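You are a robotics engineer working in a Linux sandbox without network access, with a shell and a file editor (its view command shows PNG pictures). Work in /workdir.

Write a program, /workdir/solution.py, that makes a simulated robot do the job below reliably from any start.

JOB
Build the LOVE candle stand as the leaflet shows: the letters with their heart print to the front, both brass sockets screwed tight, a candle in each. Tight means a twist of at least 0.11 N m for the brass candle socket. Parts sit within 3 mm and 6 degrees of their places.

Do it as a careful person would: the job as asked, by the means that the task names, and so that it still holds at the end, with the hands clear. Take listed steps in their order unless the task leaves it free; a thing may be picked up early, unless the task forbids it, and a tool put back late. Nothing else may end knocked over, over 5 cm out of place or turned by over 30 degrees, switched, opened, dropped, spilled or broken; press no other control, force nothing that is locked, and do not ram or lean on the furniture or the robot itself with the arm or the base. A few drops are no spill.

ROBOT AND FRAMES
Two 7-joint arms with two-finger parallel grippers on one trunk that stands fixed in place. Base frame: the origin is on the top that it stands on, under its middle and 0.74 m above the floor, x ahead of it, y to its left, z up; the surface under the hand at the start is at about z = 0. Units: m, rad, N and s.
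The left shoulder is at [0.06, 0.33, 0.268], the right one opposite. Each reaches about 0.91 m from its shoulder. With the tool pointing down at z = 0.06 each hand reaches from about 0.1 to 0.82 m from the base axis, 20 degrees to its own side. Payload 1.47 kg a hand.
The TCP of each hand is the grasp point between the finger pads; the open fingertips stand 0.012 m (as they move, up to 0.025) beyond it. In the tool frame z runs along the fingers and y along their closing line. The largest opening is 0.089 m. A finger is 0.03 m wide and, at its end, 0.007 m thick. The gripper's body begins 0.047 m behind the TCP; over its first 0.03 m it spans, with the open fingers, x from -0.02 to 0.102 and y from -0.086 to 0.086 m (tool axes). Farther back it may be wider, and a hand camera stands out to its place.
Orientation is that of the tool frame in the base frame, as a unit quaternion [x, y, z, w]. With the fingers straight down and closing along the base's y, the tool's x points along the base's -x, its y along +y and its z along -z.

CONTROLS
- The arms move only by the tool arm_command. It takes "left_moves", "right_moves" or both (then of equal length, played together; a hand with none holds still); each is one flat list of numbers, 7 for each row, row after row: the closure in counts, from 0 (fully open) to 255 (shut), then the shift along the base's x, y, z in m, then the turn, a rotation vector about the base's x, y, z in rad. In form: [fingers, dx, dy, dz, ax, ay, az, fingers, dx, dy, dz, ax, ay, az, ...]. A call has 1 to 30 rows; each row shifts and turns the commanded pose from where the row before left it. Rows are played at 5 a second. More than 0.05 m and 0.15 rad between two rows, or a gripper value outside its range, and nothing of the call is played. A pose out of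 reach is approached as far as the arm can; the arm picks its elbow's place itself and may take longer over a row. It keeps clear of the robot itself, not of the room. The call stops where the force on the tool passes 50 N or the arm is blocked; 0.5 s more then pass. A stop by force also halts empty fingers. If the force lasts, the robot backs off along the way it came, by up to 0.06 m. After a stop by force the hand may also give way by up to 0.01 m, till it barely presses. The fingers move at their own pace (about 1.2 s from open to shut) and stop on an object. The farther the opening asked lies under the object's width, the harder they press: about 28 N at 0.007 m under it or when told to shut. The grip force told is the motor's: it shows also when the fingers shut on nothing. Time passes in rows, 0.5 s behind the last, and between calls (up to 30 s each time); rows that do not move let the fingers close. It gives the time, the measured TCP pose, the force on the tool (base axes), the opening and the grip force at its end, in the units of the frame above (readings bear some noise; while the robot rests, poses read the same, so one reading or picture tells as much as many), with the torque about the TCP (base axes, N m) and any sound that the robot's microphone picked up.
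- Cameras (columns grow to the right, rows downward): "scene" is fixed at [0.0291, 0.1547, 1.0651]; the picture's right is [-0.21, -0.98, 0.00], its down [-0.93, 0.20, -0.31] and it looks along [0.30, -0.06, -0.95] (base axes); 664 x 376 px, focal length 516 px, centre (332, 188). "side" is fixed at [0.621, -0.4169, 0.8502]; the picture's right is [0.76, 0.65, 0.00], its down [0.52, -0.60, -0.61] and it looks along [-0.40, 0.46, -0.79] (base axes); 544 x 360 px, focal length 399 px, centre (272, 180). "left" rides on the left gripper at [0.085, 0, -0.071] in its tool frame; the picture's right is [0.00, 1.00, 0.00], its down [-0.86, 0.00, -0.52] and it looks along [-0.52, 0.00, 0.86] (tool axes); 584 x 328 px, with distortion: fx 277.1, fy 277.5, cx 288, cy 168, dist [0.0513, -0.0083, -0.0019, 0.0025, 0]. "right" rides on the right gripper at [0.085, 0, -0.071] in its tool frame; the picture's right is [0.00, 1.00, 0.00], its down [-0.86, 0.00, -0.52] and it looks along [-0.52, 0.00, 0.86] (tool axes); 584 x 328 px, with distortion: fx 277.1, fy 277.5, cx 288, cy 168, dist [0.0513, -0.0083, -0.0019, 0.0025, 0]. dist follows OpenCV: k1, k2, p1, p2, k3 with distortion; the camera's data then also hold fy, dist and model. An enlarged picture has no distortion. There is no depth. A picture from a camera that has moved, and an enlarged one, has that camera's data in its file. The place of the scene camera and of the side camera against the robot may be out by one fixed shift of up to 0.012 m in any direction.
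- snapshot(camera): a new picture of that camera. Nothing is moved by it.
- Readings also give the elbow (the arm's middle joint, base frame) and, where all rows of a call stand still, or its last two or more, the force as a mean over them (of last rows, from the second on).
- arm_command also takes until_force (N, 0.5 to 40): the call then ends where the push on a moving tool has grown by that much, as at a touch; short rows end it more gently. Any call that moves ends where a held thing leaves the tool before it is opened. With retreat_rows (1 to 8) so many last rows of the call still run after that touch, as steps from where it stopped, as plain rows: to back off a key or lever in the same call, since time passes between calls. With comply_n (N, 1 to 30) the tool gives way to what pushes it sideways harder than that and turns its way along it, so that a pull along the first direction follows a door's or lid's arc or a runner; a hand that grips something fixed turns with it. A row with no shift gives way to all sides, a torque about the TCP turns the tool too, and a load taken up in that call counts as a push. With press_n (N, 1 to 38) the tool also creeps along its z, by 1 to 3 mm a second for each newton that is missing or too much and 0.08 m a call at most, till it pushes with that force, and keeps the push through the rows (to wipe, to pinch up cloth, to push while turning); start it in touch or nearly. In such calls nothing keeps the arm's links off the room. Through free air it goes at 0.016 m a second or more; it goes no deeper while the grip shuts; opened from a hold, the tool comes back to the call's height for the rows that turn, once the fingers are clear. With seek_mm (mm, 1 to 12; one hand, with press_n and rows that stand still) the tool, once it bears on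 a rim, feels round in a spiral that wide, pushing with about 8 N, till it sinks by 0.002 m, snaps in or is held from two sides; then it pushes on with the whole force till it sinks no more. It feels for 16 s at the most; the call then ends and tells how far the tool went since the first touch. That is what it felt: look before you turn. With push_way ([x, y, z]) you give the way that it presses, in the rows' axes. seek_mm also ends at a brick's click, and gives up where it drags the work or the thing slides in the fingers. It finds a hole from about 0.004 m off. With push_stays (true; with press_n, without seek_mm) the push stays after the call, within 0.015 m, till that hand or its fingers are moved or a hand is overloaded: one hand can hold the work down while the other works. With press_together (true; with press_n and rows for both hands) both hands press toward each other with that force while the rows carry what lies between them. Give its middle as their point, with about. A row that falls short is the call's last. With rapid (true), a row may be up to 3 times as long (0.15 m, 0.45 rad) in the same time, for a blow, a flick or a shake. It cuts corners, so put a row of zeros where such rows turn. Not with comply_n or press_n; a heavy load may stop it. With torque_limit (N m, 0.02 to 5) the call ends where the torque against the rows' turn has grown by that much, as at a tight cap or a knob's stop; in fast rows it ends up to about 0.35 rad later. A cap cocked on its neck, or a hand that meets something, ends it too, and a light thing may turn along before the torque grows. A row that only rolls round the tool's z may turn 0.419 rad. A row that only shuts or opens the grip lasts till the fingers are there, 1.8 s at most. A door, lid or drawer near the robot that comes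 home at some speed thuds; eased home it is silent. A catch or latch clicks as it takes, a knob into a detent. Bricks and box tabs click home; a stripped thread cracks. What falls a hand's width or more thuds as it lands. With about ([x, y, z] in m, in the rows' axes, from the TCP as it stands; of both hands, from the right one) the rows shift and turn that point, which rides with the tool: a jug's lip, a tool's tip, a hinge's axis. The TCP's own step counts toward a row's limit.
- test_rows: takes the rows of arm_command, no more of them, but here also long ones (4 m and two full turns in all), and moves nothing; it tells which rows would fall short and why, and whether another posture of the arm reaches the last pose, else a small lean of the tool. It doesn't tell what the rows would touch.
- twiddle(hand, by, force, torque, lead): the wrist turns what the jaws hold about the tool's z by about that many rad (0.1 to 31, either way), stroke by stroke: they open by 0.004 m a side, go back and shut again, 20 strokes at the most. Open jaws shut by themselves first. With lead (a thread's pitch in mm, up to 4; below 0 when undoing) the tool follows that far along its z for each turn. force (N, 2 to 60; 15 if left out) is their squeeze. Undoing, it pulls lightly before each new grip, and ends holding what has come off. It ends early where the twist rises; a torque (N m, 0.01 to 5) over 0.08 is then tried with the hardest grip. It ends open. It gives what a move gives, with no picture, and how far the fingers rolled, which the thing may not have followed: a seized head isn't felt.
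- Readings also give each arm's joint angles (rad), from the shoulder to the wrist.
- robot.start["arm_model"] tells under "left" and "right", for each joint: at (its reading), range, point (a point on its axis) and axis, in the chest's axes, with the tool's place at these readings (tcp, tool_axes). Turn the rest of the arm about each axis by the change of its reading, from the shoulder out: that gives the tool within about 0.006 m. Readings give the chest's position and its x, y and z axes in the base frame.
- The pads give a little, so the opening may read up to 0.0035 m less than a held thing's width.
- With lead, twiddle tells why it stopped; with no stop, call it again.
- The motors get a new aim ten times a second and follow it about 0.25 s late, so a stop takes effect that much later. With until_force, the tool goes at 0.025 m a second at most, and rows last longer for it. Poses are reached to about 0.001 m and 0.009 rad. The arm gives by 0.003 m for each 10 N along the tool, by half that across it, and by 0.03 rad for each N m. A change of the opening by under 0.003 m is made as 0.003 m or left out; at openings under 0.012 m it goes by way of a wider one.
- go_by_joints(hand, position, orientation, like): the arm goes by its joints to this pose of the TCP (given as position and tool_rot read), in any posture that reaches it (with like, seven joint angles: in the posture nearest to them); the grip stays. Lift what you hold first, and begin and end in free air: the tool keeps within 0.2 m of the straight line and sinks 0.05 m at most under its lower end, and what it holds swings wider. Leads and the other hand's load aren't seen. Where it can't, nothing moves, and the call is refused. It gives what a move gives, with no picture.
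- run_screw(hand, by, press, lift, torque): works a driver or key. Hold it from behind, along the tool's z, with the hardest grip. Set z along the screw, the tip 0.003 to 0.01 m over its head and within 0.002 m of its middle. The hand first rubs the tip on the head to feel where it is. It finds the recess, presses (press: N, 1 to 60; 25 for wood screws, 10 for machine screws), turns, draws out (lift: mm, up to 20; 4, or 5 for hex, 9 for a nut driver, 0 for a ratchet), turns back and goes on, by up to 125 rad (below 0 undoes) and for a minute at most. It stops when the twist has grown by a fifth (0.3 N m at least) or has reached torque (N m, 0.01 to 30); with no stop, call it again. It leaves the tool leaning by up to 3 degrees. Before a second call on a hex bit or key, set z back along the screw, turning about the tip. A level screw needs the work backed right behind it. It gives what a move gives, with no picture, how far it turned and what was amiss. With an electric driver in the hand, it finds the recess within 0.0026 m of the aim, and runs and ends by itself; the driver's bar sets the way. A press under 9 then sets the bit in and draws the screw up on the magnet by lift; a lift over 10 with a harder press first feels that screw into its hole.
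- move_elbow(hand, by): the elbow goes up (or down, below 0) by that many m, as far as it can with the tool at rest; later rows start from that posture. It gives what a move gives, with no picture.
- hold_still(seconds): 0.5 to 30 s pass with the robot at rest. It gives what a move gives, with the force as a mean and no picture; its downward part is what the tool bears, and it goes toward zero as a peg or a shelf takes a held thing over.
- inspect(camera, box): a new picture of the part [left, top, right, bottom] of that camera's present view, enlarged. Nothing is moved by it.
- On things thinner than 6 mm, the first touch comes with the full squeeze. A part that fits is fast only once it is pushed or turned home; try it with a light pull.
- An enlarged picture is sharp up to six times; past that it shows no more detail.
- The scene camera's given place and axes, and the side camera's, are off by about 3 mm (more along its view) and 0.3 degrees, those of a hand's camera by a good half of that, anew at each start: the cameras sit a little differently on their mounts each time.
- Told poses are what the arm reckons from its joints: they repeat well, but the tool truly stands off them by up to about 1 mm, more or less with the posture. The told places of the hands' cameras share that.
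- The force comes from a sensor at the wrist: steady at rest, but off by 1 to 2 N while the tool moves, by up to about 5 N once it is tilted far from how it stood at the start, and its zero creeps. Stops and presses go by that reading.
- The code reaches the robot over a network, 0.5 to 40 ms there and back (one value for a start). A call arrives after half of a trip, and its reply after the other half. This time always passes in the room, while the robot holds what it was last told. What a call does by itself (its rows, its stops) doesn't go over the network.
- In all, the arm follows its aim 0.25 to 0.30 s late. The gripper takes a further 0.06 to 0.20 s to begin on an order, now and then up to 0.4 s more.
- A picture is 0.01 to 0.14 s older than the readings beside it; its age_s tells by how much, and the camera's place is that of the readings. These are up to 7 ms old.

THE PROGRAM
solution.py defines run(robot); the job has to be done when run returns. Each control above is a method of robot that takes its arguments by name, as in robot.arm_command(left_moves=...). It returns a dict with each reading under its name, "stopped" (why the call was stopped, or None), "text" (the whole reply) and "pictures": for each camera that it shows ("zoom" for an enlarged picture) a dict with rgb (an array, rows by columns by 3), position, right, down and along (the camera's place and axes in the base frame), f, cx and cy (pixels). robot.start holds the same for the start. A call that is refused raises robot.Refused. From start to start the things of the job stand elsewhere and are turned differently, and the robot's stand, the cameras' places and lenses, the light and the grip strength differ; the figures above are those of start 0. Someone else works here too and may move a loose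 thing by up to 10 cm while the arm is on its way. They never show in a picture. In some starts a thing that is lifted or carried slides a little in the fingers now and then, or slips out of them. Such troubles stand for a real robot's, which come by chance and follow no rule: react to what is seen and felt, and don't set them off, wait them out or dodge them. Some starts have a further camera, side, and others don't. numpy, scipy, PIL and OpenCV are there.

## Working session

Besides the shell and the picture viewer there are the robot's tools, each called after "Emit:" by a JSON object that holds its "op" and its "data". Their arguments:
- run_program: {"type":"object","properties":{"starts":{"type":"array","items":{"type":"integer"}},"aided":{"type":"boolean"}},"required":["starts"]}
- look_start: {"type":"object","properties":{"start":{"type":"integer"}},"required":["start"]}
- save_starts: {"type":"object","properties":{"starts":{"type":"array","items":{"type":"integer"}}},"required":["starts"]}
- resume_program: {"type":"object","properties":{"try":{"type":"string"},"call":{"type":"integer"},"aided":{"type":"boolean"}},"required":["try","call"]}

Start 0 reads:
time_s: 0.0
left_position: [0.3702, 0.3534, 0.3055]
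left_tool_rot: [-0.002, 1.0, 0.0, 0.001]
left_ft_force: [0.0, 0.0, 0.0]
left_torque: [0.0, 0.0, 0.0]
left_width: 0.0887
left_gripper_force: 0.0
left_joint angles: [1.244, -1.054, -0.796, 2.279, -0.679, 1.71, -2.475]
left_elbow: [0.0202, 0.5659, 0.4451]
right_position: [0.3835, -0.0789, 0.3274]
right_tool_rot: [0.0, 1.0, 0.0, 0.0]
right_ft_force: [0.0, 0.0, 0.0]
right_torque: [0.0, 0.0, 0.0]
right_width: 0.0887
right_gripper_force: 0.1
right_joint angles: [0.759, -0.236, -0.087, 2.002, -0.021, 1.375, -2.463]
right_elbow: [0.0501, -0.3459, 0.5648]
chest position: [0.0002, -0.0001, 0.2678]
chest axes: [[1.0, 0.0, 0.0], [0.0, 1.0, 0.0], [0.0, 0.0, 1.0]]
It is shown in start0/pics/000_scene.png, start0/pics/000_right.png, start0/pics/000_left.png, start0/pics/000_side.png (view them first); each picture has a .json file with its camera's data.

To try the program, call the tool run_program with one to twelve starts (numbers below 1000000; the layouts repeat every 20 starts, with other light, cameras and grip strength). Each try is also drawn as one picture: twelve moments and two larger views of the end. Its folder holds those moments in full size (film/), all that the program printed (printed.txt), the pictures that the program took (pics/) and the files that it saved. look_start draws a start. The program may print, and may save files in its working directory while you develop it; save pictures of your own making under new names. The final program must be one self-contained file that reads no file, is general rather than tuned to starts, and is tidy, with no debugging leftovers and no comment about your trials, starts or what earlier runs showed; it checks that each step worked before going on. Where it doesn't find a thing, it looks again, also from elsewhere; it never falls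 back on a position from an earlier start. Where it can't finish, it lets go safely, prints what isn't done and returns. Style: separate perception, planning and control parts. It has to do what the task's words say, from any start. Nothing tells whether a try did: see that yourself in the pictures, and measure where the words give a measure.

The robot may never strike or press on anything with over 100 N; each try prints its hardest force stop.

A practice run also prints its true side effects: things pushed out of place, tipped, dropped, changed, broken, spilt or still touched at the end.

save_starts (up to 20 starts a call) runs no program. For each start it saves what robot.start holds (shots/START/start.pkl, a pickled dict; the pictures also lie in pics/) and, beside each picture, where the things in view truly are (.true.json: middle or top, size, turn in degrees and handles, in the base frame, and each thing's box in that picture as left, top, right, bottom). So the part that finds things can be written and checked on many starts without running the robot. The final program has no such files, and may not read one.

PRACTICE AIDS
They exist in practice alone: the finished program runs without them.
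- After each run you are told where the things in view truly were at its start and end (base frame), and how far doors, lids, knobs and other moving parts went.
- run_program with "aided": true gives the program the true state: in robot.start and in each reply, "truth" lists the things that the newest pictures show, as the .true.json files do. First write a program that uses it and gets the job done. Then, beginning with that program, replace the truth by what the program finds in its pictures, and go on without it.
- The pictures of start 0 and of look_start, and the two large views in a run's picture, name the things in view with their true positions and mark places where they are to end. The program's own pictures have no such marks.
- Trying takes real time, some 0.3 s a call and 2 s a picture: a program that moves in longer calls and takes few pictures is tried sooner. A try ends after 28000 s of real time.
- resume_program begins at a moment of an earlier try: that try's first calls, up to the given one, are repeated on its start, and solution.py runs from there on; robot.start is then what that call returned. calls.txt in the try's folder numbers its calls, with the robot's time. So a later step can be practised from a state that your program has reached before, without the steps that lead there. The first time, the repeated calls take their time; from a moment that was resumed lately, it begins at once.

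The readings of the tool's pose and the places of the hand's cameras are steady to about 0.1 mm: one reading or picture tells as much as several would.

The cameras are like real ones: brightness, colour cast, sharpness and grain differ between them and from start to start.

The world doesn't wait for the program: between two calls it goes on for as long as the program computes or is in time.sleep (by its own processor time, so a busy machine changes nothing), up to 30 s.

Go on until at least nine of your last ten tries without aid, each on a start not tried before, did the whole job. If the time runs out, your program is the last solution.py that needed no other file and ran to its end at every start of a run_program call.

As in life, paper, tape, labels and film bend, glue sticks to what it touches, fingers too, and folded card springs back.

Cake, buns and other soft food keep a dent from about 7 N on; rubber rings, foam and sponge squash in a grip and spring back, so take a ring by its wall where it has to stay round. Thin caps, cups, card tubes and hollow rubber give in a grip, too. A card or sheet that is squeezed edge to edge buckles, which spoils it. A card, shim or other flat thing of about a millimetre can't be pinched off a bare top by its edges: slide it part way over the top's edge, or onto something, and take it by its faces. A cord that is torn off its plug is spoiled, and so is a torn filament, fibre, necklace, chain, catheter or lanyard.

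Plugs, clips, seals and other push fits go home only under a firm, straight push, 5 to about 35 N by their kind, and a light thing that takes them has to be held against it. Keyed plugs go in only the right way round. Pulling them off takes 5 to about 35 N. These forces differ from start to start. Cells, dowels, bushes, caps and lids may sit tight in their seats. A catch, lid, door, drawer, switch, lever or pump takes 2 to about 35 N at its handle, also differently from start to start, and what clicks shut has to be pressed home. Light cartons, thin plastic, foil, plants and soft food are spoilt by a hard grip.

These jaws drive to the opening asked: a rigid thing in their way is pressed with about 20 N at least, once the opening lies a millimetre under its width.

```bash
cd /workdir; ls -laR . | head -50; nproc; free -g; python3 -c "import numpy, scipy, cv2, PIL; print(numpy.__version__, scipy.__version__, cv2.__version__, PIL.__version__)"; cat start0/pics/*.json
```

```text
.:
total 16
drwxr-xr-x  4 agent agent 4096 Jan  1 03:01 .
drwxr-xr-x 22 root  root  4096 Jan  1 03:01 ..
drwxr-xr-x  2 agent agent 4096 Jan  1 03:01 pics
drwxr-xr-x  3 agent agent 4096 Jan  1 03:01 start0

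./pics:
total 8
drwxr-xr-x 2 agent agent 4096 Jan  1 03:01 .
drwxr-xr-x 4 agent agent 4096 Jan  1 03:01 ..

./start0:
total 12
drwxr-xr-x 3 agent agent 4096 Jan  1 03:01 .
drwxr-xr-x 4 agent agent 4096 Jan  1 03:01 ..
drwxr-xr-x 2 agent agent 4096 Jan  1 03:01 pics

./start0/pics:
total 1264
drwxr-xr-x 2 agent agent   4096 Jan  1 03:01 .
drwxr-xr-x 3 agent agent   4096 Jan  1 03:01 ..
-rw-r--r-- 1 agent agent    274 Jan  1  1970 000_left.json
-rw-r--r-- 1 agent agent 249994 Jan  1  1970 000_left.png
-rw-r--r-- 1 agent agent    276 Jan  1  1970 000_right.json
-rw-r--r-- 1 agent agent 252607 Jan  1  1970 000_right.png
-rw-r--r-- 1 agent agent    199 Jan  1  1970 000_scene.json
-rw-r--r-- 1 agent agent 409247 Jan  1  1970 000_scene.png
-rw-r--r-- 1 agent agent    195 Jan  1  1970 000_side.json
-rw-r--r-- 1 agent agent 350148 Jan  1  1970 000_side.png
2
               total        used        free      shared  buff/cache   available
Mem:               3           0           3           0           0           3
Swap:              0           0           0
2.3.5 1.16.1 4.12.0 12.3.0
{"position": [0.2854, 0.3539, 0.3771], "right": [-0.0023, 1.0, -0.001], "down": [0.8563, 0.0025, 0.5166], "along": [0.5166, 0.0002, -0.8563], "f": 277.1, "cx": 288.0, "cy": 168.0, "fy": 277.5, "dist": [0.0513, -0.0083, -0.0019, 0.0025, 0], "model": "radial", "age_s": 0.029}{"position": [0.2991, -0.0783, 0.3978], "right": [0.0005, 1.0, -0.0009], "down": [0.8569, 0.0001, 0.5155], "along": [0.5155, -0.0012, -0.8569], "f": 277.1, "cx": 288.0, "cy": 168.0, "fy": 277.5, "dist": [0.0513, -0.0083, -0.0019, 0.0025, 0], "model": "radial", "age_s": 0.042}{"position": [0.0291, 0.1547, 1.0651], "right": [-0.2114, -0.9774, 0.0], "down": [-0.9307, 0.2013, -0.3054], "along": [0.2985, -0.0646, -0.9522], "f": 516.5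, "cx": 332.0, "cy": 188.0, "age_s": 0.042}{"position": [0.621, -0.4169, 0.8502], "right": [0.7583, 0.6519, 0.0], "down": [0.5166, -0.6009, -0.61], "along": [-0.3977, 0.4626, -0.7924], "f": 398.7, "cx": 272.0, "cy": 180.0, "age_s": 0.034}
```

View /workdir/start0/pics/000_scene.png

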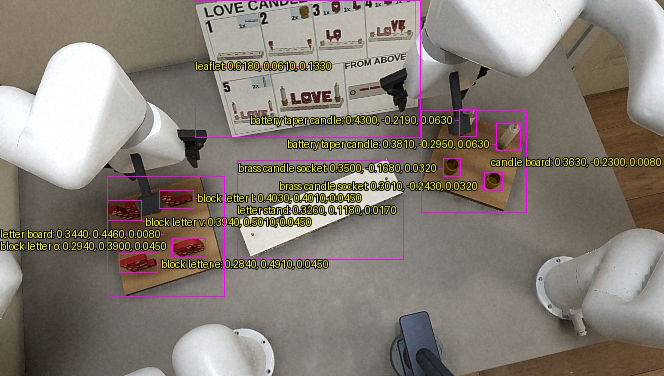

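View /workdir/start0/pics/000_right.png

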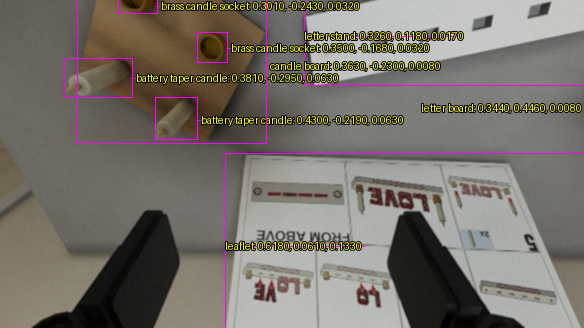

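View /workdir/start0/pics/000_left.png

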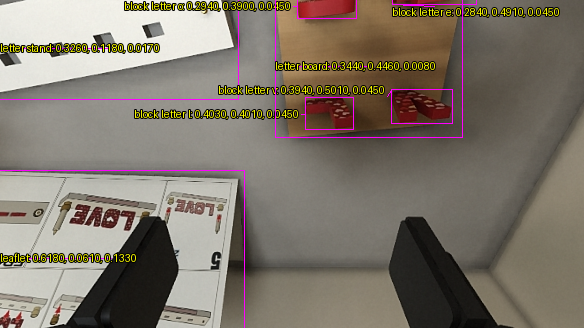

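View /workdir/start0/pics/000_side.png

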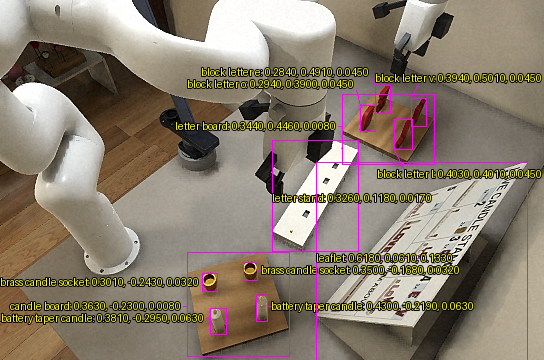

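Emit:
{"op": "save_starts", "data": {"starts": [0,1,2,3,4,5,6,7,8,9,10,11,12,13,14,15,16,17,18,19]}}

```text
shots/0: start.pkl, pics/000_scene.true.json, pics/000_right.true.json, pics/000_left.true.json, pics/000_side.true.json
shots/1: start.pkl, pics/000_scene.true.json, pics/000_right.true.json, pics/000_left.true.json, pics/000_side.true.json
shots/2: start.pkl, pics/000_scene.true.json, pics/000_right.true.json, pics/000_left.true.json, pics/000_side.true.json
shots/3: start.pkl, pics/000_scene.true.json, pics/000_right.true.json, pics/000_left.true.json, pics/000_side.true.json
shots/4: start.pkl, pics/000_scene.true.json, pics/000_right.true.json, pics/000_left.true.json, pics/000_side.true.json
shots/5: start.pkl, pics/000_scene.true.json, pics/000_right.true.json, pics/000_left.true.json, pics/000_side.true.json
shots/6: start.pkl, pics/000_scene.true.json, pics/000_right.true.json, pics/000_left.true.json, pics/000_side.true.json
shots/7: start.pkl, pics/000_scene.true.json, pics/000_right.true.json, pics/000_left.true.json, pics/000_side.true.json
shots/8: start.pkl, pics/000_scene.true.json, pics/000_right.true.json, pics/000_left.true.json, pics/000_side.true.json
shots/9: start.pkl, pics/000_scene.true.json, pics/000_right.true.json, pics/000_left.true.json, pics/000_side.true.json
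shots/10: start.pkl, pics/000_scene.true.json, pics/000_right.true.json, pics/000_left.true.json, pics/000_side.true.json
shots/11: start.pkl, pics/000_scene.true.json, pics/000_right.true.json, pics/000_left.true.json, pics/000_side.true.json
shots/12: start.pkl, pics/000_scene.true.json, pics/000_right.true.json, pics/000_left.true.json, pics/000_side.true.json
shots/13: start.pkl, pics/000_scene.true.json, pics/000_right.true.json, pics/000_left.true.json, pics/000_side.true.json
shots/14: start.pkl, pics/000_scene.true.json, pics/000_right.true.json, pics/000_left.true.json, pics/000_side.true.json
shots/15: start.pkl, pics/000_scene.true.json, pics/000_right.true.json, pics/000_left.true.json, pics/000_side.true.json
shots/16: start.pkl, pics/000_scene.true.json, pics/000_right.true.json, pics/000_left.true.json, pics/000_side.true.json
shots/17: start.pkl, pics/000_scene.true.json, pics/000_right.true.json, pics/000_left.true.json, pics/000_side.true.json
shots/18: start.pkl, pics/000_scene.true.json, pics/000_right.true.json, pics/000_left.true.json, pics/000_side.true.json
shots/19: start.pkl, pics/000_scene.true.json, pics/000_right.true.json, pics/000_left.true.json, pics/000_side.true.json
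```

```bash
cd /workdir; ls shots/0 shots/0/pics; cat shots/0/pics/000_scene.true.json; python3 -c "
import pickle
d=pickle.load(open('shots/0/start.pkl','rb'))
for k,v in d.items():
    if k=='pictures':
        for c,p in v.items(): print(c,{a:(b.shape if a=='rgb' else b) for a,b in p.items()})
    else: print(k,repr(v))
"
```

```text
shots/0:
pics
start.pkl

shots/0/pics:
000_left.json
000_left.png
000_left.true.json
000_right.json
000_right.png
000_right.true.json
000_scene.json
000_scene.png
000_scene.true.json
000_side.json
000_side.png
000_side.true.json
{"time_s": 0.0, "things": [{"name": "letter stand", "centre": [0.326, 0.118, 0.017], "size": [0.34, 0.08, 0.034], "yaw": -79.0, "tilt": 0, "foot_top_z": [0.0, 0.034], "box": [237, 160, 403, 259]}, {"name": "block letter l", "centre": [0.403, 0.401, 0.045], "size": [0.048, 0.012, 0.083], "yaw": -85.0, "tilt": 0, "foot_top_z": [0.004, 0.087], "box": [159, 190, 193, 208]}, {"name": "block letter o", "centre": [0.294, 0.39, 0.045], "size": [0.051, 0.012, 0.083], "yaw": -85.0, "tilt": 1, "foot_top_z": [0.003, 0.087], "box": [172, 238, 205, 257]}, {"name": "block letter v", "centre": [0.394, 0.501, 0.045], "size": [0.052, 0.012, 0.083], "yaw": -85.0, "tilt": 0, "foot_top_z": [0.004, 0.087], "box": [107, 200, 141, 220]}, {"name": "block letter e", "centre": [0.284, 0.491, 0.045], "size": [0.048, 0.012, 0.083], "yaw": -85.0, "tilt": 0, "foot_top_z": [0.004, 0.087], "box": [119, 253, 157, 272]}, {"name": "battery taper candle", "centre": [0.43, -0.219, 0.063], "size": [0.021, 0.021, 0.119], "yaw": -123.0, "tilt": 0, "foot_top_z": [0.003, 0.122], "box": [459, 109, 476, 136]}, {"name": "battery taper candle", "centre": [0.381, -0.295, 0.063], "size": [0.021, 0.021, 0.119], "yaw": -123.0, "tilt": 0, "foot_top_z": [0.003, 0.122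], "box": [496, 123, 520, 150]}, {"name": "brass candle socket", "centre": [0.35, -0.168, 0.032], "size": [0.03, 0.03, 0.034], "yaw": -123.0, "tilt": 0, "foot_top_z": [0.015, 0.049], "box": [443, 158, 460, 176]}, {"name": "brass candle socket", "centre": [0.301, -0.243, 0.032], "size": [0.03, 0.03, 0.034], "yaw": -123.0, "tilt": 0, "foot_top_z": [0.015, 0.049], "box": [484, 172, 502, 190]}, {"name": "letter board", "centre": [0.344, 0.446, 0.008], "size": [0.2, 0.2, 0.015], "yaw": -85.0, "tilt": 0, "foot_top_z": [0.0, 0.015], "box": [107, 176, 224, 296]}, {"name": "candle board", "centre": [0.363, -0.23, 0.008], "size": [0.18, 0.18, 0.015], "yaw": -123.0, "tilt": 0, "foot_top_z": [0.0, 0.015], "box": [421, 110, 526, 212]}, {"name": "leaflet", "centre": [0.618, 0.061, 0.133], "size": [0.42, 0.193, 0.265], "yaw": -92.0, "tilt": 0, "foot_top_z": [0.0, 0.265], "box": [195, 0, 420, 137]}]}stopped None
text 'time_s: 0.0\nleft_position: [0.3702, 0.3534, 0.3055]\nleft_tool_rot: [-0.002, 1.0, 0.0, 0.001]\nleft_ft_force: [0.0, 0.0, 0.0]\nleft_torque: [0.0, 0.0, 0.0]\nleft_width: 0.0887\nleft_gripper_force: 0.0\nleft_joint angles: [1.244, -1.054, -0.796, 2.279, -0.679, 1.71, -2.475]\nleft_elbow: [0.0202, 0.5659, 0.4451]\nright_position: [0.3835, -0.0789, 0.3274]\nright_tool_rot: [0.0, 1.0, 0.0, 0.0]\nright_ft_force: [0.0, 0.0, 0.0]\nright_torque: [0.0, 0.0, 0.0]\nright_width: 0.0887\nright_gripper_force: 0.1\nright_joint angles: [0.759, -0.236, -0.087, 2.002, -0.021, 1.375, -2.463]\nright_elbow: [0.0501, -0.3459, 0.5648]\nchest position: [0.0002, -0.0001, 0.2678]\nchest axes: [[1.0, 0.0, 0.0], [0.0, 1.0, 0.0], [0.0, 0.0, 1.0]]'
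time_s 0.0
left_position [0.3702, 0.3534, 0.3055]
left_tool_rot [-0.002, 1.0, 0.0, 0.001]
left_ft_force [0.0, 0.0, 0.0]
left_torque [0.0, 0.0, 0.0]
left_width 0.0887
left_gripper_force 0.0
left_joint angles [1.244, -1.054, -0.796, 2.279, -0.679, 1.71, -2.475]
left_elbow [0.0202, 0.5659, 0.4451]
right_position [0.3835, -0.0789, 0.3274]
right_tool_rot [0.0, 1.0, 0.0, 0.0]
right_ft_force [0.0, 0.0, 0.0]
right_torque [0.0, 0.0, 0.0]
right_width 0.0887
right_gripper_force 0.1
right_joint angles [0.759, -0.236, -0.087, 2.002, -0.021, 1.375, -2.463]
right_elbow [0.0501, -0.3459, 0.5648]
chest position [0.0002, -0.0001, 0.2678]
chest axes [[1.0, 0.0, 0.0], [0.0, 1.0, 0.0], [0.0, 0.0, 1.0]]
scene {'position': array([0.0291, 0.1547, 1.0651]), 'right': array([-0.2114, -0.9774,  0.    ]), 'down': array([-0.9307,  0.2013, -0.3054]), 'along': array([ 0.2985, -0.0646, -0.9522]), 'f': 516.5, 'cx': 332.0, 'cy': 188.0, 'age_s': 0.042, 'rgb': (376, 664, 3)}
right {'position': array([ 0.2991, -0.0783,  0.3978]), 'right': array([ 5.e-04,  1.e+00, -9.e-04]), 'down': array([8.569e-01, 1.000e-04, 5.155e-01]), 'along': array([ 0.5155, -0.0012, -0.8569]), 'f': 277.1, 'cx': 288.0, 'cy': 168.0, 'fy': 277.5, 'dist': array([ 0.0513, -0.0083, -0.0019,  0.0025,  0.    ]), 'model': 'radial', 'age_s': 0.042, 'rgb': (328, 584, 3)}
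left {'position': array([0.2854, 0.3539, 0.3771]), 'right': array([-0.0023,  1.    , -0.001 ]), 'down': array([0.8563, 0.0025, 0.5166]), 'along': array([ 5.166e-01,  2.000e-04, -8.563e-01]), 'f': 277.1, 'cx': 288.0, 'cy': 168.0, 'fy': 277.5, 'dist': array([ 0.0513, -0.0083, -0.0019,  0.0025,  0.    ]), 'model': 'radial', 'age_s': 0.029, 'rgb': (328, 584, 3)}
side {'position': array([ 0.621 , -0.4169,  0.8502]), 'right': array([0.7583, 0.6519, 0.    ]), 'down': array([ 0.5166, -0.6009, -0.61  ]), 'along': array([-0.3977,  0.4626, -0.7924]), 'f': 398.7, 'cx': 272.0, 'cy': 180.0, 'age_s': 0.034, 'rgb': (360, 544, 3)}
arm_model {'left': {'at': [1.24512, -1.05348, -0.79674, 2.27923, -0.67876, 1.7099, -2.47418], 'range': [[-3.05433, 3.05433], [-2.02458, 2.05949], [-3.05433, 3.05433], [-0.05236, 3.15905], [-3.05433, 3.05433], [-1.65806, 3.10669], [-3.05433, 3.05433]], 'point': [[0.06, 0.33, 0.0], [0.06, 0.33, 0.0], [-0.0215, 0.5713, 0.145], [0.0199, 0.5661, 0.1769], [0.3102, 0.4003, 0.2844], [0.3102, 0.4003, 0.2844], [0.3701, 0.3534, 0.1875]], 'axis': [[0.0, 0.0, -1.0], [0.9475, 0.3199, 0.0], [0.278, -0.8234, -0.4946], [0.5492, 0.5587, -0.6214], [-0.7793, 0.6109, -0.1396], [0.6169, 0.7871, 0.0004], [-0.001, 0.0003, 1.0]], 'slides': [False, False, False, False, False, False, False], 'tcp': [0.3703, 0.3534, 0.0377], 'tool_axes': [[-1.0, -0.0027, -0.001], [-0.0027, 1.0, -0.0003], [0.001, -0.0003, -1.0]]}, 'right': {'at': [0.75835, -0.23632, -0.08639, 2.00259, -0.02059, 1.37462, -2.46318], 'range': [[-3.05433, 3.05433], [-2.02458, 2.05949], [-3.05433, 3.05433], [-0.05236, 3.15905], [-3.05433, 3.05433], [-1.65806, 3.10669], [-3.05433, 3.05433]], 'point': [[0.06, -0.33, 0.0], [0.06, -0.33, 0.0], [0.0102, -0.3772, 0.2849], [0.0502, -0.3455, 0.2971], [0.3245, -0.1265, 0.3063], [0.3245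, -0.1265, 0.3063], [0.3837, -0.0788, 0.2093]], 'axis': [[0.0, 0.0, 1.0], [-0.6878, 0.7259, 0.0], [-0.17, -0.161, 0.9722], [-0.6243, 0.781, 0.0202], [0.7637, 0.6155, -0.195], [-0.6275, 0.7786, 0.0], [-0.0001, 0.0, -1.0]], 'slides': [False, False, False, False, False, False, False], 'tcp': [0.3837, -0.0788, 0.0595], 'tool_axes': [[-1.0, 0.0, 0.0001], [0.0, 1.0, 0.0], [-0.0001, 0.0, -1.0]]}}
```

```bash
cd /workdir; mkdir -p tmp; python3 -c "
import pickle,numpy as np,cv2
ims=[]
for s in range(20):
    d=pickle.load(open(f'shots/{s}/start.pkl','rb'))
    im=d['pictures']['scene']['rgb'].copy(); print(s,im.shape,d['pictures']['scene']['position'],d['pictures']['scene']['f'],d['pictures']['side']['position'] if 'side' in d['pictures'] else None, d['left_position'],d['right_position'])
    cv2.putText(im,str(s),(10,30),0,1,(255,255,0),2)
    ims.append(cv2.resize(im,(664,376)))
for k in range(0,20,6):
    L=ims[k:k+6]
    while len(L)<6: L.append(L[0]*0)
    m=np.vstack([np.hstack(L[i:i+2]) for i in range(0,6,2)])
    cv2.imwrite(f'tmp/m{k}.png',m[:,:,::-1])
"
```

```text
0 (376, 664, 3) [0.0291 0.1547 1.0651] 516.5 [ 0.621  -0.4169  0.8502] [0.3702, 0.3534, 0.3055] [0.3835, -0.0789, 0.3274]
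1 (376, 664, 3) [-0.1289  0.0183  0.9857] 516.5 [-0.3322 -1.1318  1.1897] [0.4308, 0.1692, 0.2494] [0.4323, -0.1646, 0.2754]
2 (376, 664, 3) [-0.065  -0.1399  1.0107] 516.5 [ 0.1991 -0.6452  0.8243] [0.3848, 0.0722, 0.2926] [0.363, -0.287, 0.3487]
3 (376, 664, 3) [-0.0283  0.0657  1.0121] 516.5 [-0.3698 -1.0984  1.1228] [0.4391, 0.2275, 0.2457] [0.4559, -0.1887, 0.2604]
4 (376, 664, 3) [-0.0909  0.003   0.778 ] 269.0 [ 0.3816 -0.4548  0.897 ] [0.4106, 0.2137, 0.3278] [0.4314, -0.1688, 0.291]
5 (376, 664, 3) [-0.0292 -0.0777  0.9953] 516.5 [ 0.1923 -0.5992  0.7578] [0.4078, 0.2188, 0.3248] [0.3734, -0.1182, 0.3126]
6 (376, 664, 3) [ 0.0587 -0.1856  1.0166] 429.3 [-0.783  -1.4786  1.321 ] [0.3864, 0.0586, 0.3209] [0.3604, -0.2905, 0.3464]
7 (376, 664, 3) [ 0.0567 -0.0727  1.0124] 484.4 [ 0.1769 -0.6113  0.656 ] [0.3295, 0.2116, 0.3549] [0.3774, -0.1049, 0.297]
8 (376, 664, 3) [0.0489 0.025  1.0301] 516.5 [ 0.3099 -0.6182  0.7116] [0.3476, 0.1808, 0.3488] [0.4483, -0.1148, 0.279]
9 (376, 664, 3) [-0.0963 -0.0052  1.0142] 516.5 [ 0.4749 -1.334   1.1053] [0.4311, 0.1685, 0.2792] [0.3589, -0.1561, 0.3179]
10 (376, 664, 3) [-0.0105 -0.1304  1.0198] 453.9 [-0.5465 -0.881   1.2938] [0.352, 0.1707, 0.3314] [0.3733, -0.1195, 0.3017]
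11 (376, 664, 3) [-0.0883 -0.0132  0.7813] 291.4 [ 0.1795 -0.729   0.7135] [0.3893, 0.0433, 0.2762] [0.4683, -0.3833, 0.2954]
12 (376, 664, 3) [-0.0055  0.1474  1.0146] 516.5 [ 0.617  -0.897   0.9236] [0.5552, 0.3246, 0.2513] [0.363, -0.1476, 0.3141]
13 (376, 664, 3) [ 0.0298 -0.2377  1.0419] 516.5 [ 0.3166 -1.1859  0.7735] [0.4613, 0.0435, 0.2502] [0.4622, -0.3801, 0.289]
14 (376, 664, 3) [ 0.0549 -0.0138  1.0538] 397.5 [ 0.2422 -0.8854  0.6248] [0.5337, 0.0388, 0.3066] [0.4101, -0.4866, 0.2681]
15 (376, 664, 3) [-0.0381  0.0077  1.0333] 445.5 [-0.1205 -0.9705  1.4996] [0.3762, 0.1091, 0.3028] [0.386, -0.2543, 0.3009]
16 (376, 664, 3) [-0.0359 -0.0464  1.0221] 516.5 [-0.3234 -0.801   0.8925] [0.3586, 0.1559, 0.3305] [0.4167, -0.2017, 0.3073]
17 (376, 664, 3) [ 0.0774 -0.0905  1.0576] 516.5 [ 0.5626 -0.7071  0.7368] [0.4986, 0.0317, 0.2635] [0.3455, -0.3075, 0.3392]
18 (376, 664, 3) [-0.0664 -0.1935  1.0061] 516.5 [-0.4057 -1.0082  1.3156] [0.3734, 0.1182, 0.3414] [0.4212, -0.1923, 0.3107]
19 (376, 664, 3) [ 0.0335 -0.1248  1.0435] 516.5 [-0.063  -1.0101  1.4612] [0.3812, 0.0891, 0.3069] [0.3934, -0.2431, 0.332]
```

View /workdir/tmp/m0.png

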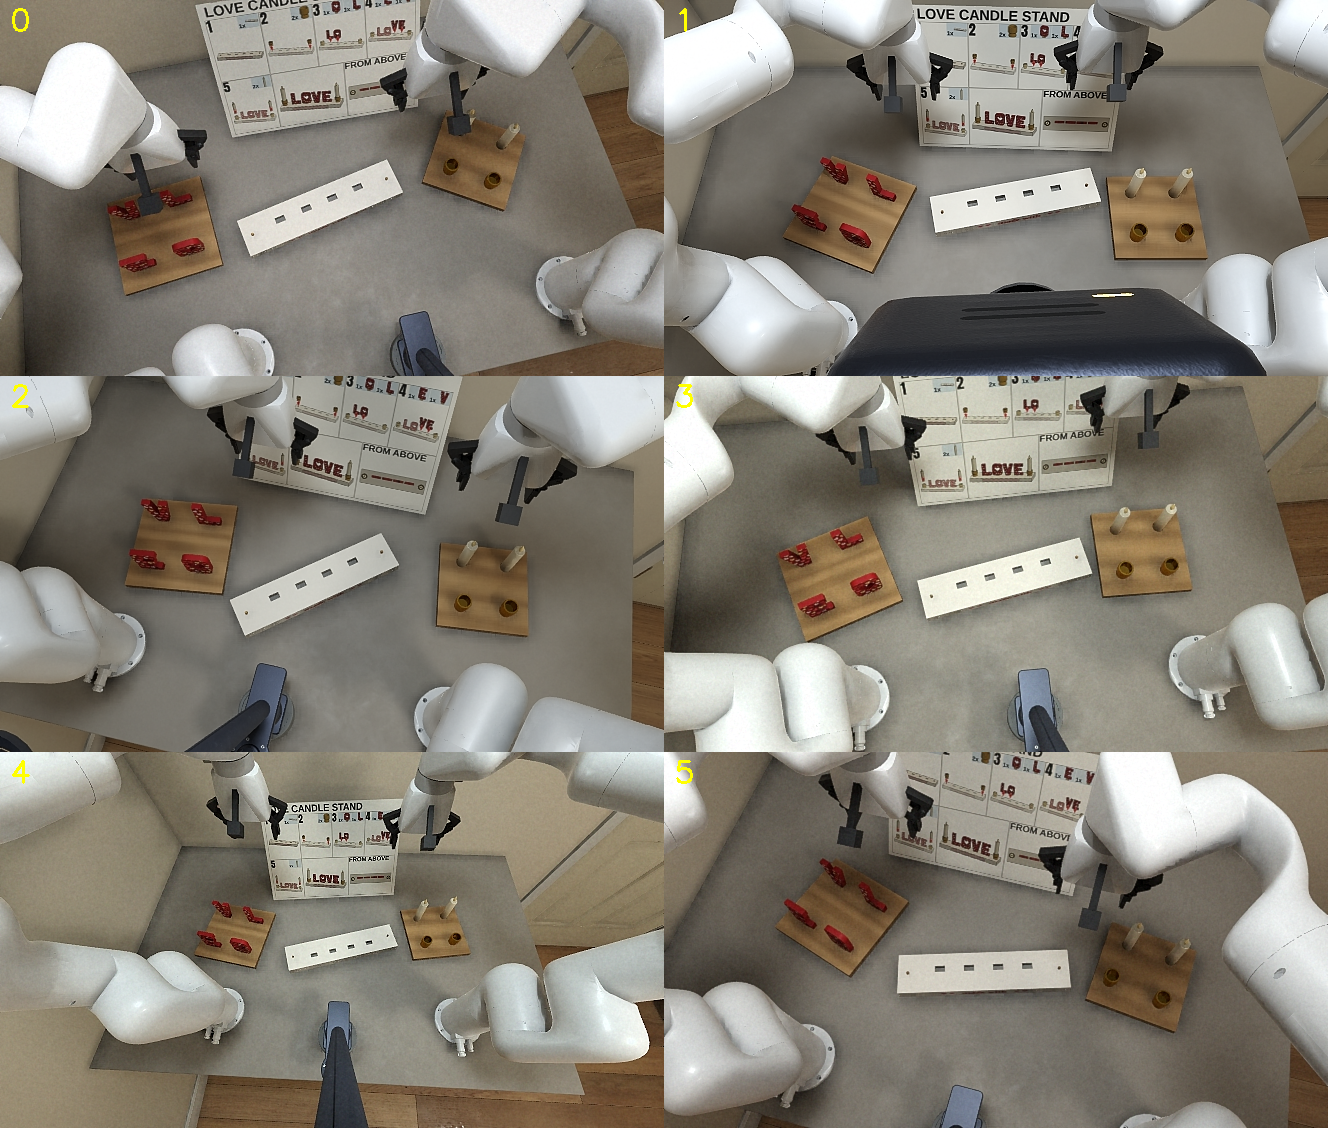

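View /workdir/tmp/m6.png

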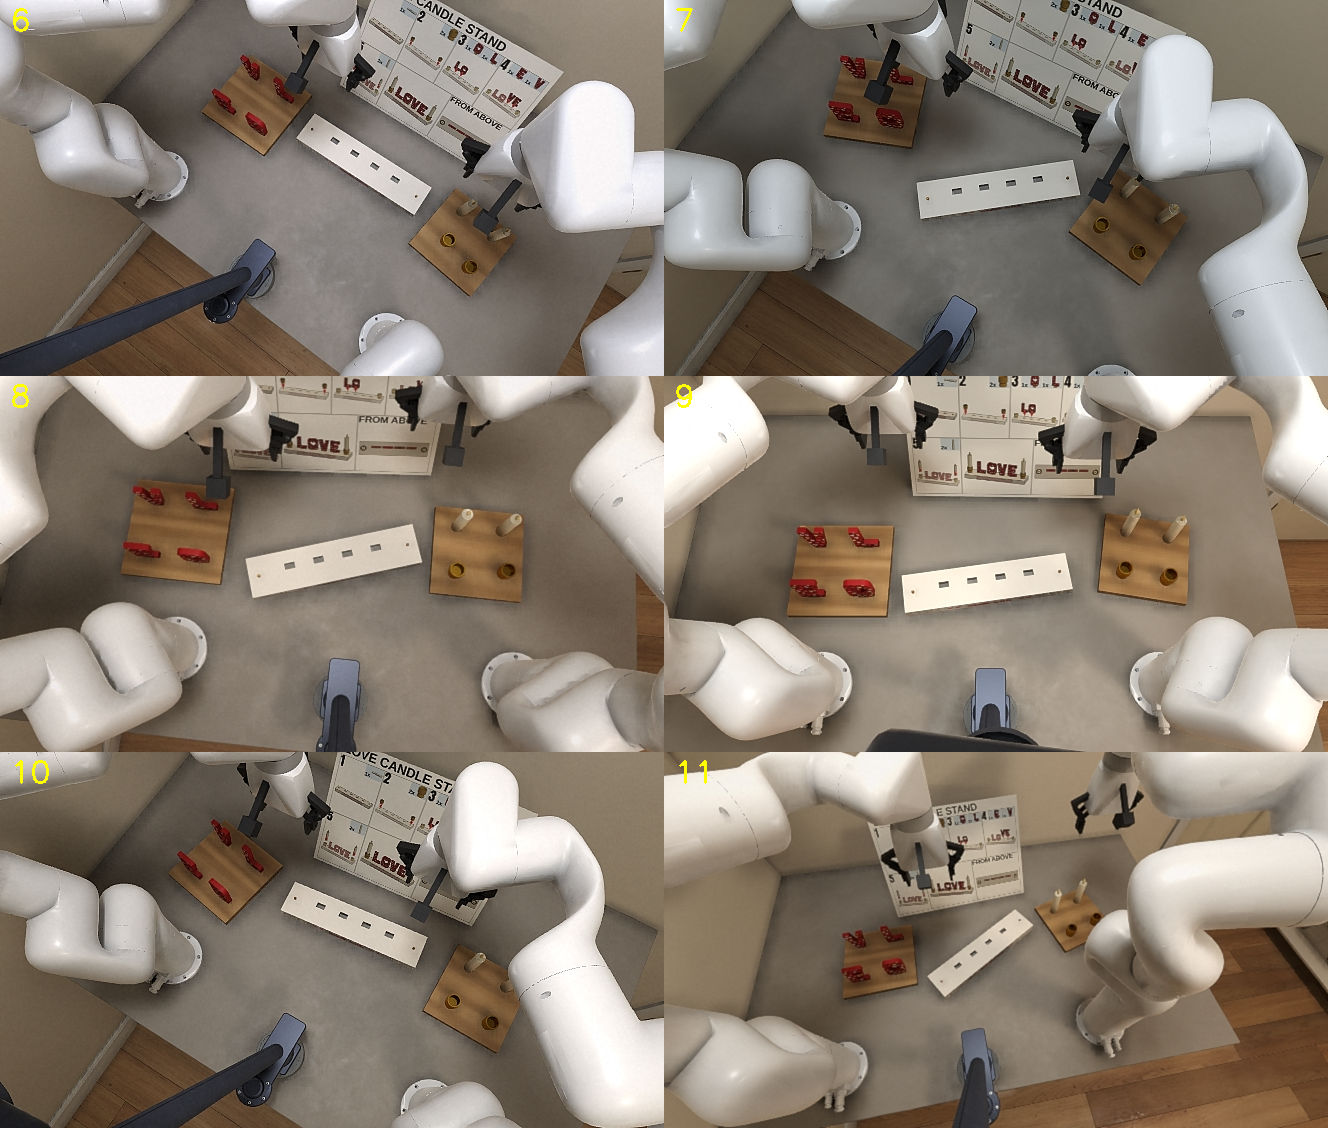

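View /workdir/tmp/m12.png

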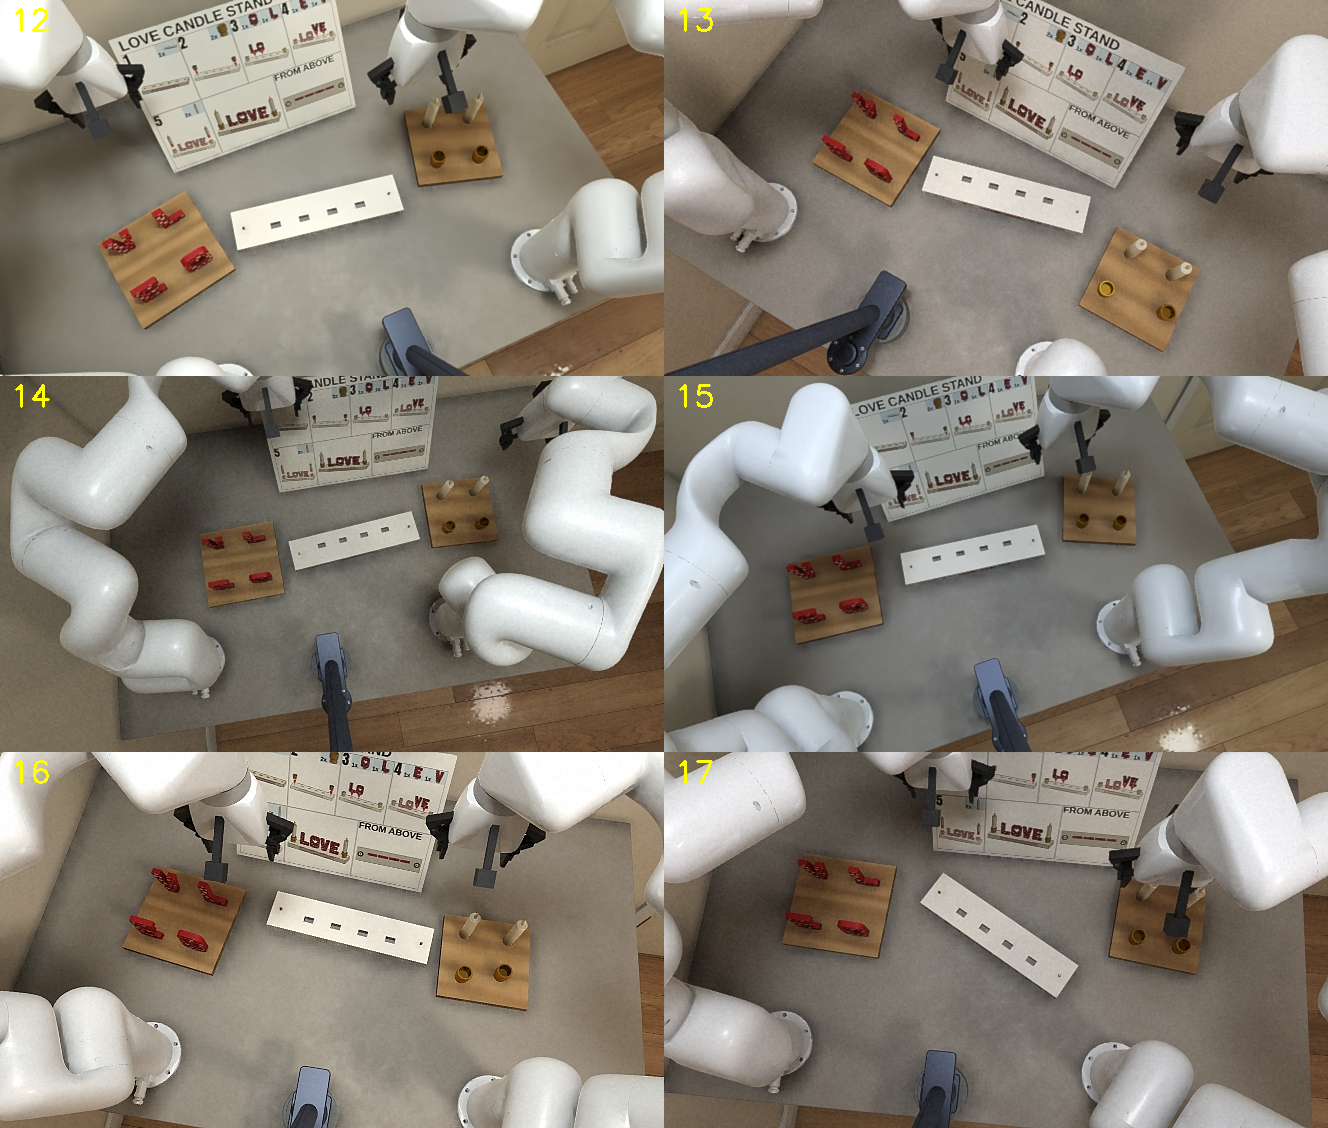

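```bash
cd /workdir; python3 -c "
import json,glob
for s in range(20):
    T={}
    for f in sorted(glob.glob(f'shots/{s}/pics/*.true.json')):
        for t in json.load(open(f))['things']:
            T[(t['name'],tuple(t['centre']))]=t
    print('---',s)
    print('; '.join(f\"{t['name'].replace('block letter ','').replace('battery taper ','').replace('brass candle ','')} {t['centre'][0]},{t['centre'][1]} y{t['yaw']:.0f}\"+(f\" {t['size']}\" if s<4 or t['name'] in ('letter stand',) else '') for k,t in sorted(T.items())))
"
```

```text
--- 0
candle 0.381,-0.295 y-123 [0.021, 0.021, 0.119]; candle 0.43,-0.219 y-123 [0.021, 0.021, 0.119]; e 0.284,0.491 y-85 [0.048, 0.012, 0.083]; l 0.403,0.401 y-85 [0.048, 0.012, 0.083]; o 0.294,0.39 y-85 [0.051, 0.012, 0.083]; v 0.394,0.501 y-85 [0.052, 0.012, 0.083]; socket 0.301,-0.243 y-123 [0.03, 0.03, 0.034]; socket 0.35,-0.168 y-123 [0.03, 0.03, 0.034]; candle board 0.363,-0.23 y-123 [0.18, 0.18, 0.015]; leaflet 0.618,0.061 y-92 [0.42, 0.193, 0.265]; letter board 0.344,0.446 y-85 [0.2, 0.2, 0.015]; letter stand 0.326,0.118 y-79 [0.34, 0.08, 0.034]
--- 1
candle 0.345,-0.355 y-90 [0.021, 0.021, 0.119]; candle 0.345,-0.265 y-90 [0.021, 0.021, 0.119]; e 0.273,0.376 y-111 [0.048, 0.012, 0.083]; l 0.339,0.243 y-111 [0.048, 0.012, 0.083]; o 0.237,0.282 y-111 [0.051, 0.012, 0.083]; v 0.376,0.336 y-111 [0.052, 0.012, 0.083]; socket 0.25,-0.355 y-90 [0.03, 0.03, 0.034]; socket 0.25,-0.265 y-90 [0.03, 0.03, 0.034]; candle board 0.295,-0.31 y-90 [0.18, 0.18, 0.015]; leaflet 0.556,-0.032 y-92 [0.42, 0.193, 0.265]; letter board 0.306,0.309 y-111 [0.2, 0.2, 0.015]; letter stand 0.327,-0.026 y-78 [0.34, 0.08, 0.034]
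--- 2
candle 0.38,-0.313 y-84 [0.021, 0.021, 0.119]; candle 0.389,-0.403 y-84 [0.021, 0.021, 0.119]; e 0.231,0.306 y-83 [0.048, 0.012, 0.083]; l 0.353,0.221 y-83 [0.048, 0.012, 0.083]; o 0.244,0.206 y-83 [0.051, 0.012, 0.083]; v 0.34,0.32 y-83 [0.052, 0.012, 0.083]; socket 0.285,-0.323 y-84 [0.03, 0.03, 0.034]; socket 0.294,-0.413 y-84 [0.03, 0.03, 0.034]; candle board 0.335,-0.363 y-84 [0.18, 0.18, 0.015]; leaflet 0.574,-0.013 y-90 [0.42, 0.193, 0.265]; letter board 0.292,0.264 y-83 [0.2, 0.2, 0.015]; letter stand 0.266,-0.029 y-52 [0.34, 0.08, 0.034]
--- 3
candle 0.354,-0.299 y-90 [0.021, 0.021, 0.119]; candle 0.355,-0.209 y-90 [0.021, 0.021, 0.119]; e 0.235,0.393 y-70 [0.048, 0.012, 0.083]; l 0.372,0.336 y-70 [0.048, 0.012, 0.083]; o 0.269,0.298 y-70 [0.051, 0.012, 0.083]; v 0.338,0.43 y-70 [0.052, 0.012, 0.083]; socket 0.259,-0.298 y-90 [0.03, 0.03, 0.034]; socket 0.26,-0.208 y-90 [0.03, 0.03, 0.034]; candle board 0.304,-0.254 y-90 [0.18, 0.18, 0.015]; leaflet 0.551,-0.008 y-88 [0.42, 0.193, 0.265]; letter board 0.303,0.364 y-70 [0.2, 0.2, 0.015]; letter stand 0.269,0.029 y-79 [0.34, 0.08, 0.034]
--- 4
candle 0.383,-0.247 y-81; candle 0.397,-0.336 y-81; e 0.259,0.397 y-100; l 0.35,0.28 y-100; o 0.242,0.298 y-100; v 0.367,0.379 y-100; socket 0.29,-0.262 y-81; socket 0.303,-0.351 y-81; candle board 0.341,-0.3 y-81; leaflet 0.561,0.04 y-84; letter board 0.305,0.339 y-100; letter stand 0.265,-0.001 y106 [0.34, 0.08, 0.034]
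--- 5
candle 0.428,-0.321 y-97; candle 0.439,-0.231 y-97; e 0.323,0.427 y-108; l 0.397,0.298 y-108; o 0.292,0.332 y-108; v 0.428,0.393 y-108; socket 0.333,-0.309 y-97; socket 0.353,-0.208 y136; candle board 0.384,-0.27 y-97; leaflet 0.625,0.11 y-90; letter board 0.36,0.363 y-108; letter stand 0.307,0.039 y-73 [0.34, 0.08, 0.034]
--- 6
candle 0.396,-0.398 y-96; candle 0.406,-0.309 y-96; e 0.29,0.31 y-90; l 0.4,0.21 y-90; o 0.29,0.21 y-90; v 0.4,0.31 y-90; socket 0.301,-0.388 y-96; socket 0.324,-0.316 y70; candle board 0.351,-0.348 y-96; leaflet 0.614,-0.086 y-89; letter board 0.345,0.26 y-90; letter stand 0.367,-0.051 y-89 [0.34, 0.08, 0.034]
--- 7
candle 0.426,-0.259 y-98; candle 0.439,-0.17 y-98; e 0.286,0.44 y-68; l 0.425,0.388 y-68; o 0.323,0.347 y-68; v 0.388,0.481 y-68; socket 0.332,-0.245 y-98; socket 0.345,-0.156 y-98; candle board 0.383,-0.207 y-98; leaflet 0.605,0.097 y-88; letter board 0.355,0.414 y-68; letter stand 0.309,0.068 y-51 [0.34, 0.08, 0.034]
--- 8
candle 0.361,-0.2 y-90; candle 0.362,-0.29 y-90; e 0.24,0.41 y-90; l 0.35,0.31 y-90; o 0.24,0.309 y-90; v 0.35,0.41 y-90; socket 0.266,-0.2 y-90; socket 0.276,-0.297 y-36; candle board 0.312,-0.245 y-90; leaflet 0.551,0.074 y-86; letter board 0.295,0.36 y-90; letter stand 0.264,0.04 y-72 [0.34, 0.08, 0.034]
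--- 9
candle 0.365,-0.376 y-100; candle 0.38,-0.287 y-100; e 0.24,0.36 y-90; l 0.35,0.26 y-90; o 0.24,0.26 y-90; v 0.35,0.36 y-90; socket 0.271,-0.36 y-100; socket 0.286,-0.271 y-100; candle board 0.323,-0.323 y-100; leaflet 0.567,-0.037 y-91; letter board 0.295,0.31 y-90; letter stand 0.262,0.009 y-81 [0.34, 0.08, 0.034]
--- 10
candle 0.377,-0.358 y-91; candle 0.378,-0.268 y-91; e 0.259,0.414 y-101; l 0.349,0.295 y-101; o 0.24,0.315 y-101; v 0.367,0.394 y-101; socket 0.282,-0.357 y-91; socket 0.283,-0.267 y-91; candle board 0.328,-0.312 y-91; leaflet 0.557,-0.015 y-86; letter board 0.304,0.355 y-101; letter stand 0.335,0.012 y-84 [0.34, 0.08, 0.034]
--- 11
candle 0.42,-0.303 y-73; candle 0.446,-0.389 y-73; e 0.286,0.289 y-88; l 0.401,0.194 y-88; o 0.291,0.189 y-88; v 0.396,0.294 y-88; socket 0.329,-0.33 y-73; socket 0.355,-0.417 y-73; candle board 0.385,-0.36 y-73; leaflet 0.6,-0.014 y-86; letter board 0.343,0.241 y-88; letter stand 0.315,-0.059 y-58 [0.34, 0.08, 0.034]
--- 12
candle 0.395,-0.342 y-106; candle 0.42,-0.256 y-106; e 0.292,0.392 y-78; l 0.421,0.317 y-78; o 0.313,0.294 y-78; v 0.4,0.415 y-78; socket 0.303,-0.316 y-106; socket 0.328,-0.23 y-106; candle board 0.359,-0.285 y-106; leaflet 0.622,0.078 y-90; letter board 0.356,0.355 y-78; letter stand 0.322,0.044 y81 [0.34, 0.08, 0.034]
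--- 13
candle 0.345,-0.455 y-90; candle 0.345,-0.365 y-90; e 0.24,0.26 y-90; l 0.35,0.16 y-90; o 0.24,0.16 y-90; v 0.35,0.26 y-90; socket 0.253,-0.351 y82; socket 0.269,-0.47 y149; candle board 0.295,-0.41 y-90; leaflet 0.558,-0.072 y-90; letter board 0.295,0.21 y-90; letter stand 0.332,-0.088 y-76 [0.34, 0.08, 0.034]
--- 14
candle 0.391,-0.455 y-92; candle 0.395,-0.365 y-92; e 0.236,0.244 y-88; l 0.349,0.148 y-88; o 0.239,0.144 y-88; v 0.346,0.247 y-88; socket 0.296,-0.452 y-92; socket 0.3,-0.362 y-92; candle board 0.343,-0.408 y-92; leaflet 0.576,-0.138 y-89; letter board 0.292,0.196 y-88; letter stand 0.305,-0.109 y-85 [0.34, 0.08, 0.034]
--- 15
candle 0.385,-0.451 y-112; candle 0.418,-0.367 y-112; e 0.298,0.344 y-95; l 0.4,0.236 y-95; o 0.291,0.244 y-95; v 0.408,0.335 y-95; socket 0.297,-0.416 y-112; socket 0.33,-0.332 y-112; candle board 0.355,-0.39 y-112; leaflet 0.589,-0.085 y-90; letter board 0.349,0.29 y-95; letter stand 0.335,-0.05 y-95 [0.34, 0.08, 0.034]
--- 16
candle 0.401,-0.346 y-91; candle 0.402,-0.256 y-91; e 0.301,0.389 y-98; l 0.396,0.274 y-98; o 0.287,0.289 y-98; v 0.41,0.373 y-98; socket 0.307,-0.255 y-91; socket 0.322,-0.332 y-29; candle board 0.351,-0.301 y-91; leaflet 0.602,0.044 y-94; letter board 0.349,0.332 y-98; letter stand 0.377,-0.018 y84 [0.34, 0.08, 0.034]
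--- 17
candle 0.419,-0.46 y-97; candle 0.429,-0.371 y-97; e 0.3,0.309 y-93; l 0.404,0.203 y-93; o 0.295,0.208 y-93; v 0.41,0.303 y-93; socket 0.324,-0.449 y-97; socket 0.335,-0.36 y-97; candle board 0.374,-0.41 y-97; leaflet 0.59,-0.133 y-90; letter board 0.352,0.256 y-93; letter stand 0.318,-0.079 y60 [0.34, 0.08, 0.034]
--- 18
candle 0.335,-0.372 y-119; candle 0.379,-0.293 y-119; e 0.24,0.36 y-90; l 0.35,0.26 y-90; o 0.24,0.26 y-90; v 0.35,0.36 y-90; socket 0.264,-0.336 y30; socket 0.285,-0.261 y-22; candle board 0.314,-0.308 y-119; leaflet 0.56,0.016 y-92; letter board 0.295,0.31 y-90; letter stand 0.284,0.014 y-95 [0.34, 0.08, 0.034]
--- 19
candle 0.429,-0.409 y-92; candle 0.433,-0.319 y-92; e 0.293,0.341 y-89; l 0.405,0.243 y-89; o 0.295,0.241 y-89; v 0.403,0.343 y-89; socket 0.334,-0.405 y-92; socket 0.338,-0.315 y-92; candle board 0.381,-0.362 y-92; leaflet 0.619,-0.098 y-92; letter board 0.349,0.292 y-89; letter stand 0.364,-0.047 y-111 [0.34, 0.08, 0.034]
```

```bash
cd /workdir; cat > solution.py <<'EOF'
import numpy as np, pickle
from scipy.spatial.transform import Rotation as Rot

def rows_to(state, hand, pos, R, grip=0):
    p0=np.array(state[hand+'_position']); R0=Rot.from_quat(state[hand+'_tool_rot'])
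    d=np.array(pos)-p0; rv=(R*R0.inv()).as_rotvec()
    n=int(max(1,np.ceil(np.linalg.norm(d)/0.04),np.ceil(np.linalg.norm(rv)/0.13)))
    return [float(x) for _ in range(n) for x in [grip,*(d/n),*(rv/n)]]
DOWN=Rot.from_quat([0,1,0,0])
def run(robot):
    s=robot.start
    s=robot.arm_command(left_moves=rows_to(s,'left',[0.3,0.55,0.35],DOWN))
    print(s.keys(), s['text'], s['pictures'].keys())
    s=robot.arm_command(right_moves=rows_to(s,'right',[0.3,-0.4,0.35],DOWN))
    r=robot.inspect(camera='scene',box=[190,0,430,140]); print(r.keys(), r['text'], {k:(v.shape if k=='rgb' else v) for k,v in r['pictures']['zoom'].items()})
    r=robot.inspect(camera='scene',box=[230,150,410,260])
    r=robot.inspect(camera='scene',box=[100,170,230,300])
    r=robot.inspect(camera='scene',box=[415,100,535,220])
    # look at leaflet with hand camera
    R=Rot.from_rotvec([0,-0.55,0])*DOWN
    s=robot.arm_command(right_moves=rows_to(s,'right',[0.36,0.06,0.27],R))
    print(s['text'])
    for box in ([100,0,480,328],[290,0,480,160],[100,0,290,160],[290,140,480,300],[100,140,290,300]):
        r=robot.inspect(camera='right',box=box); print({k:(v.shape if k=='rgb' else v) for k,v in r['pictures']['zoom'].items()})
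EOF
```

```text
(no output)
```

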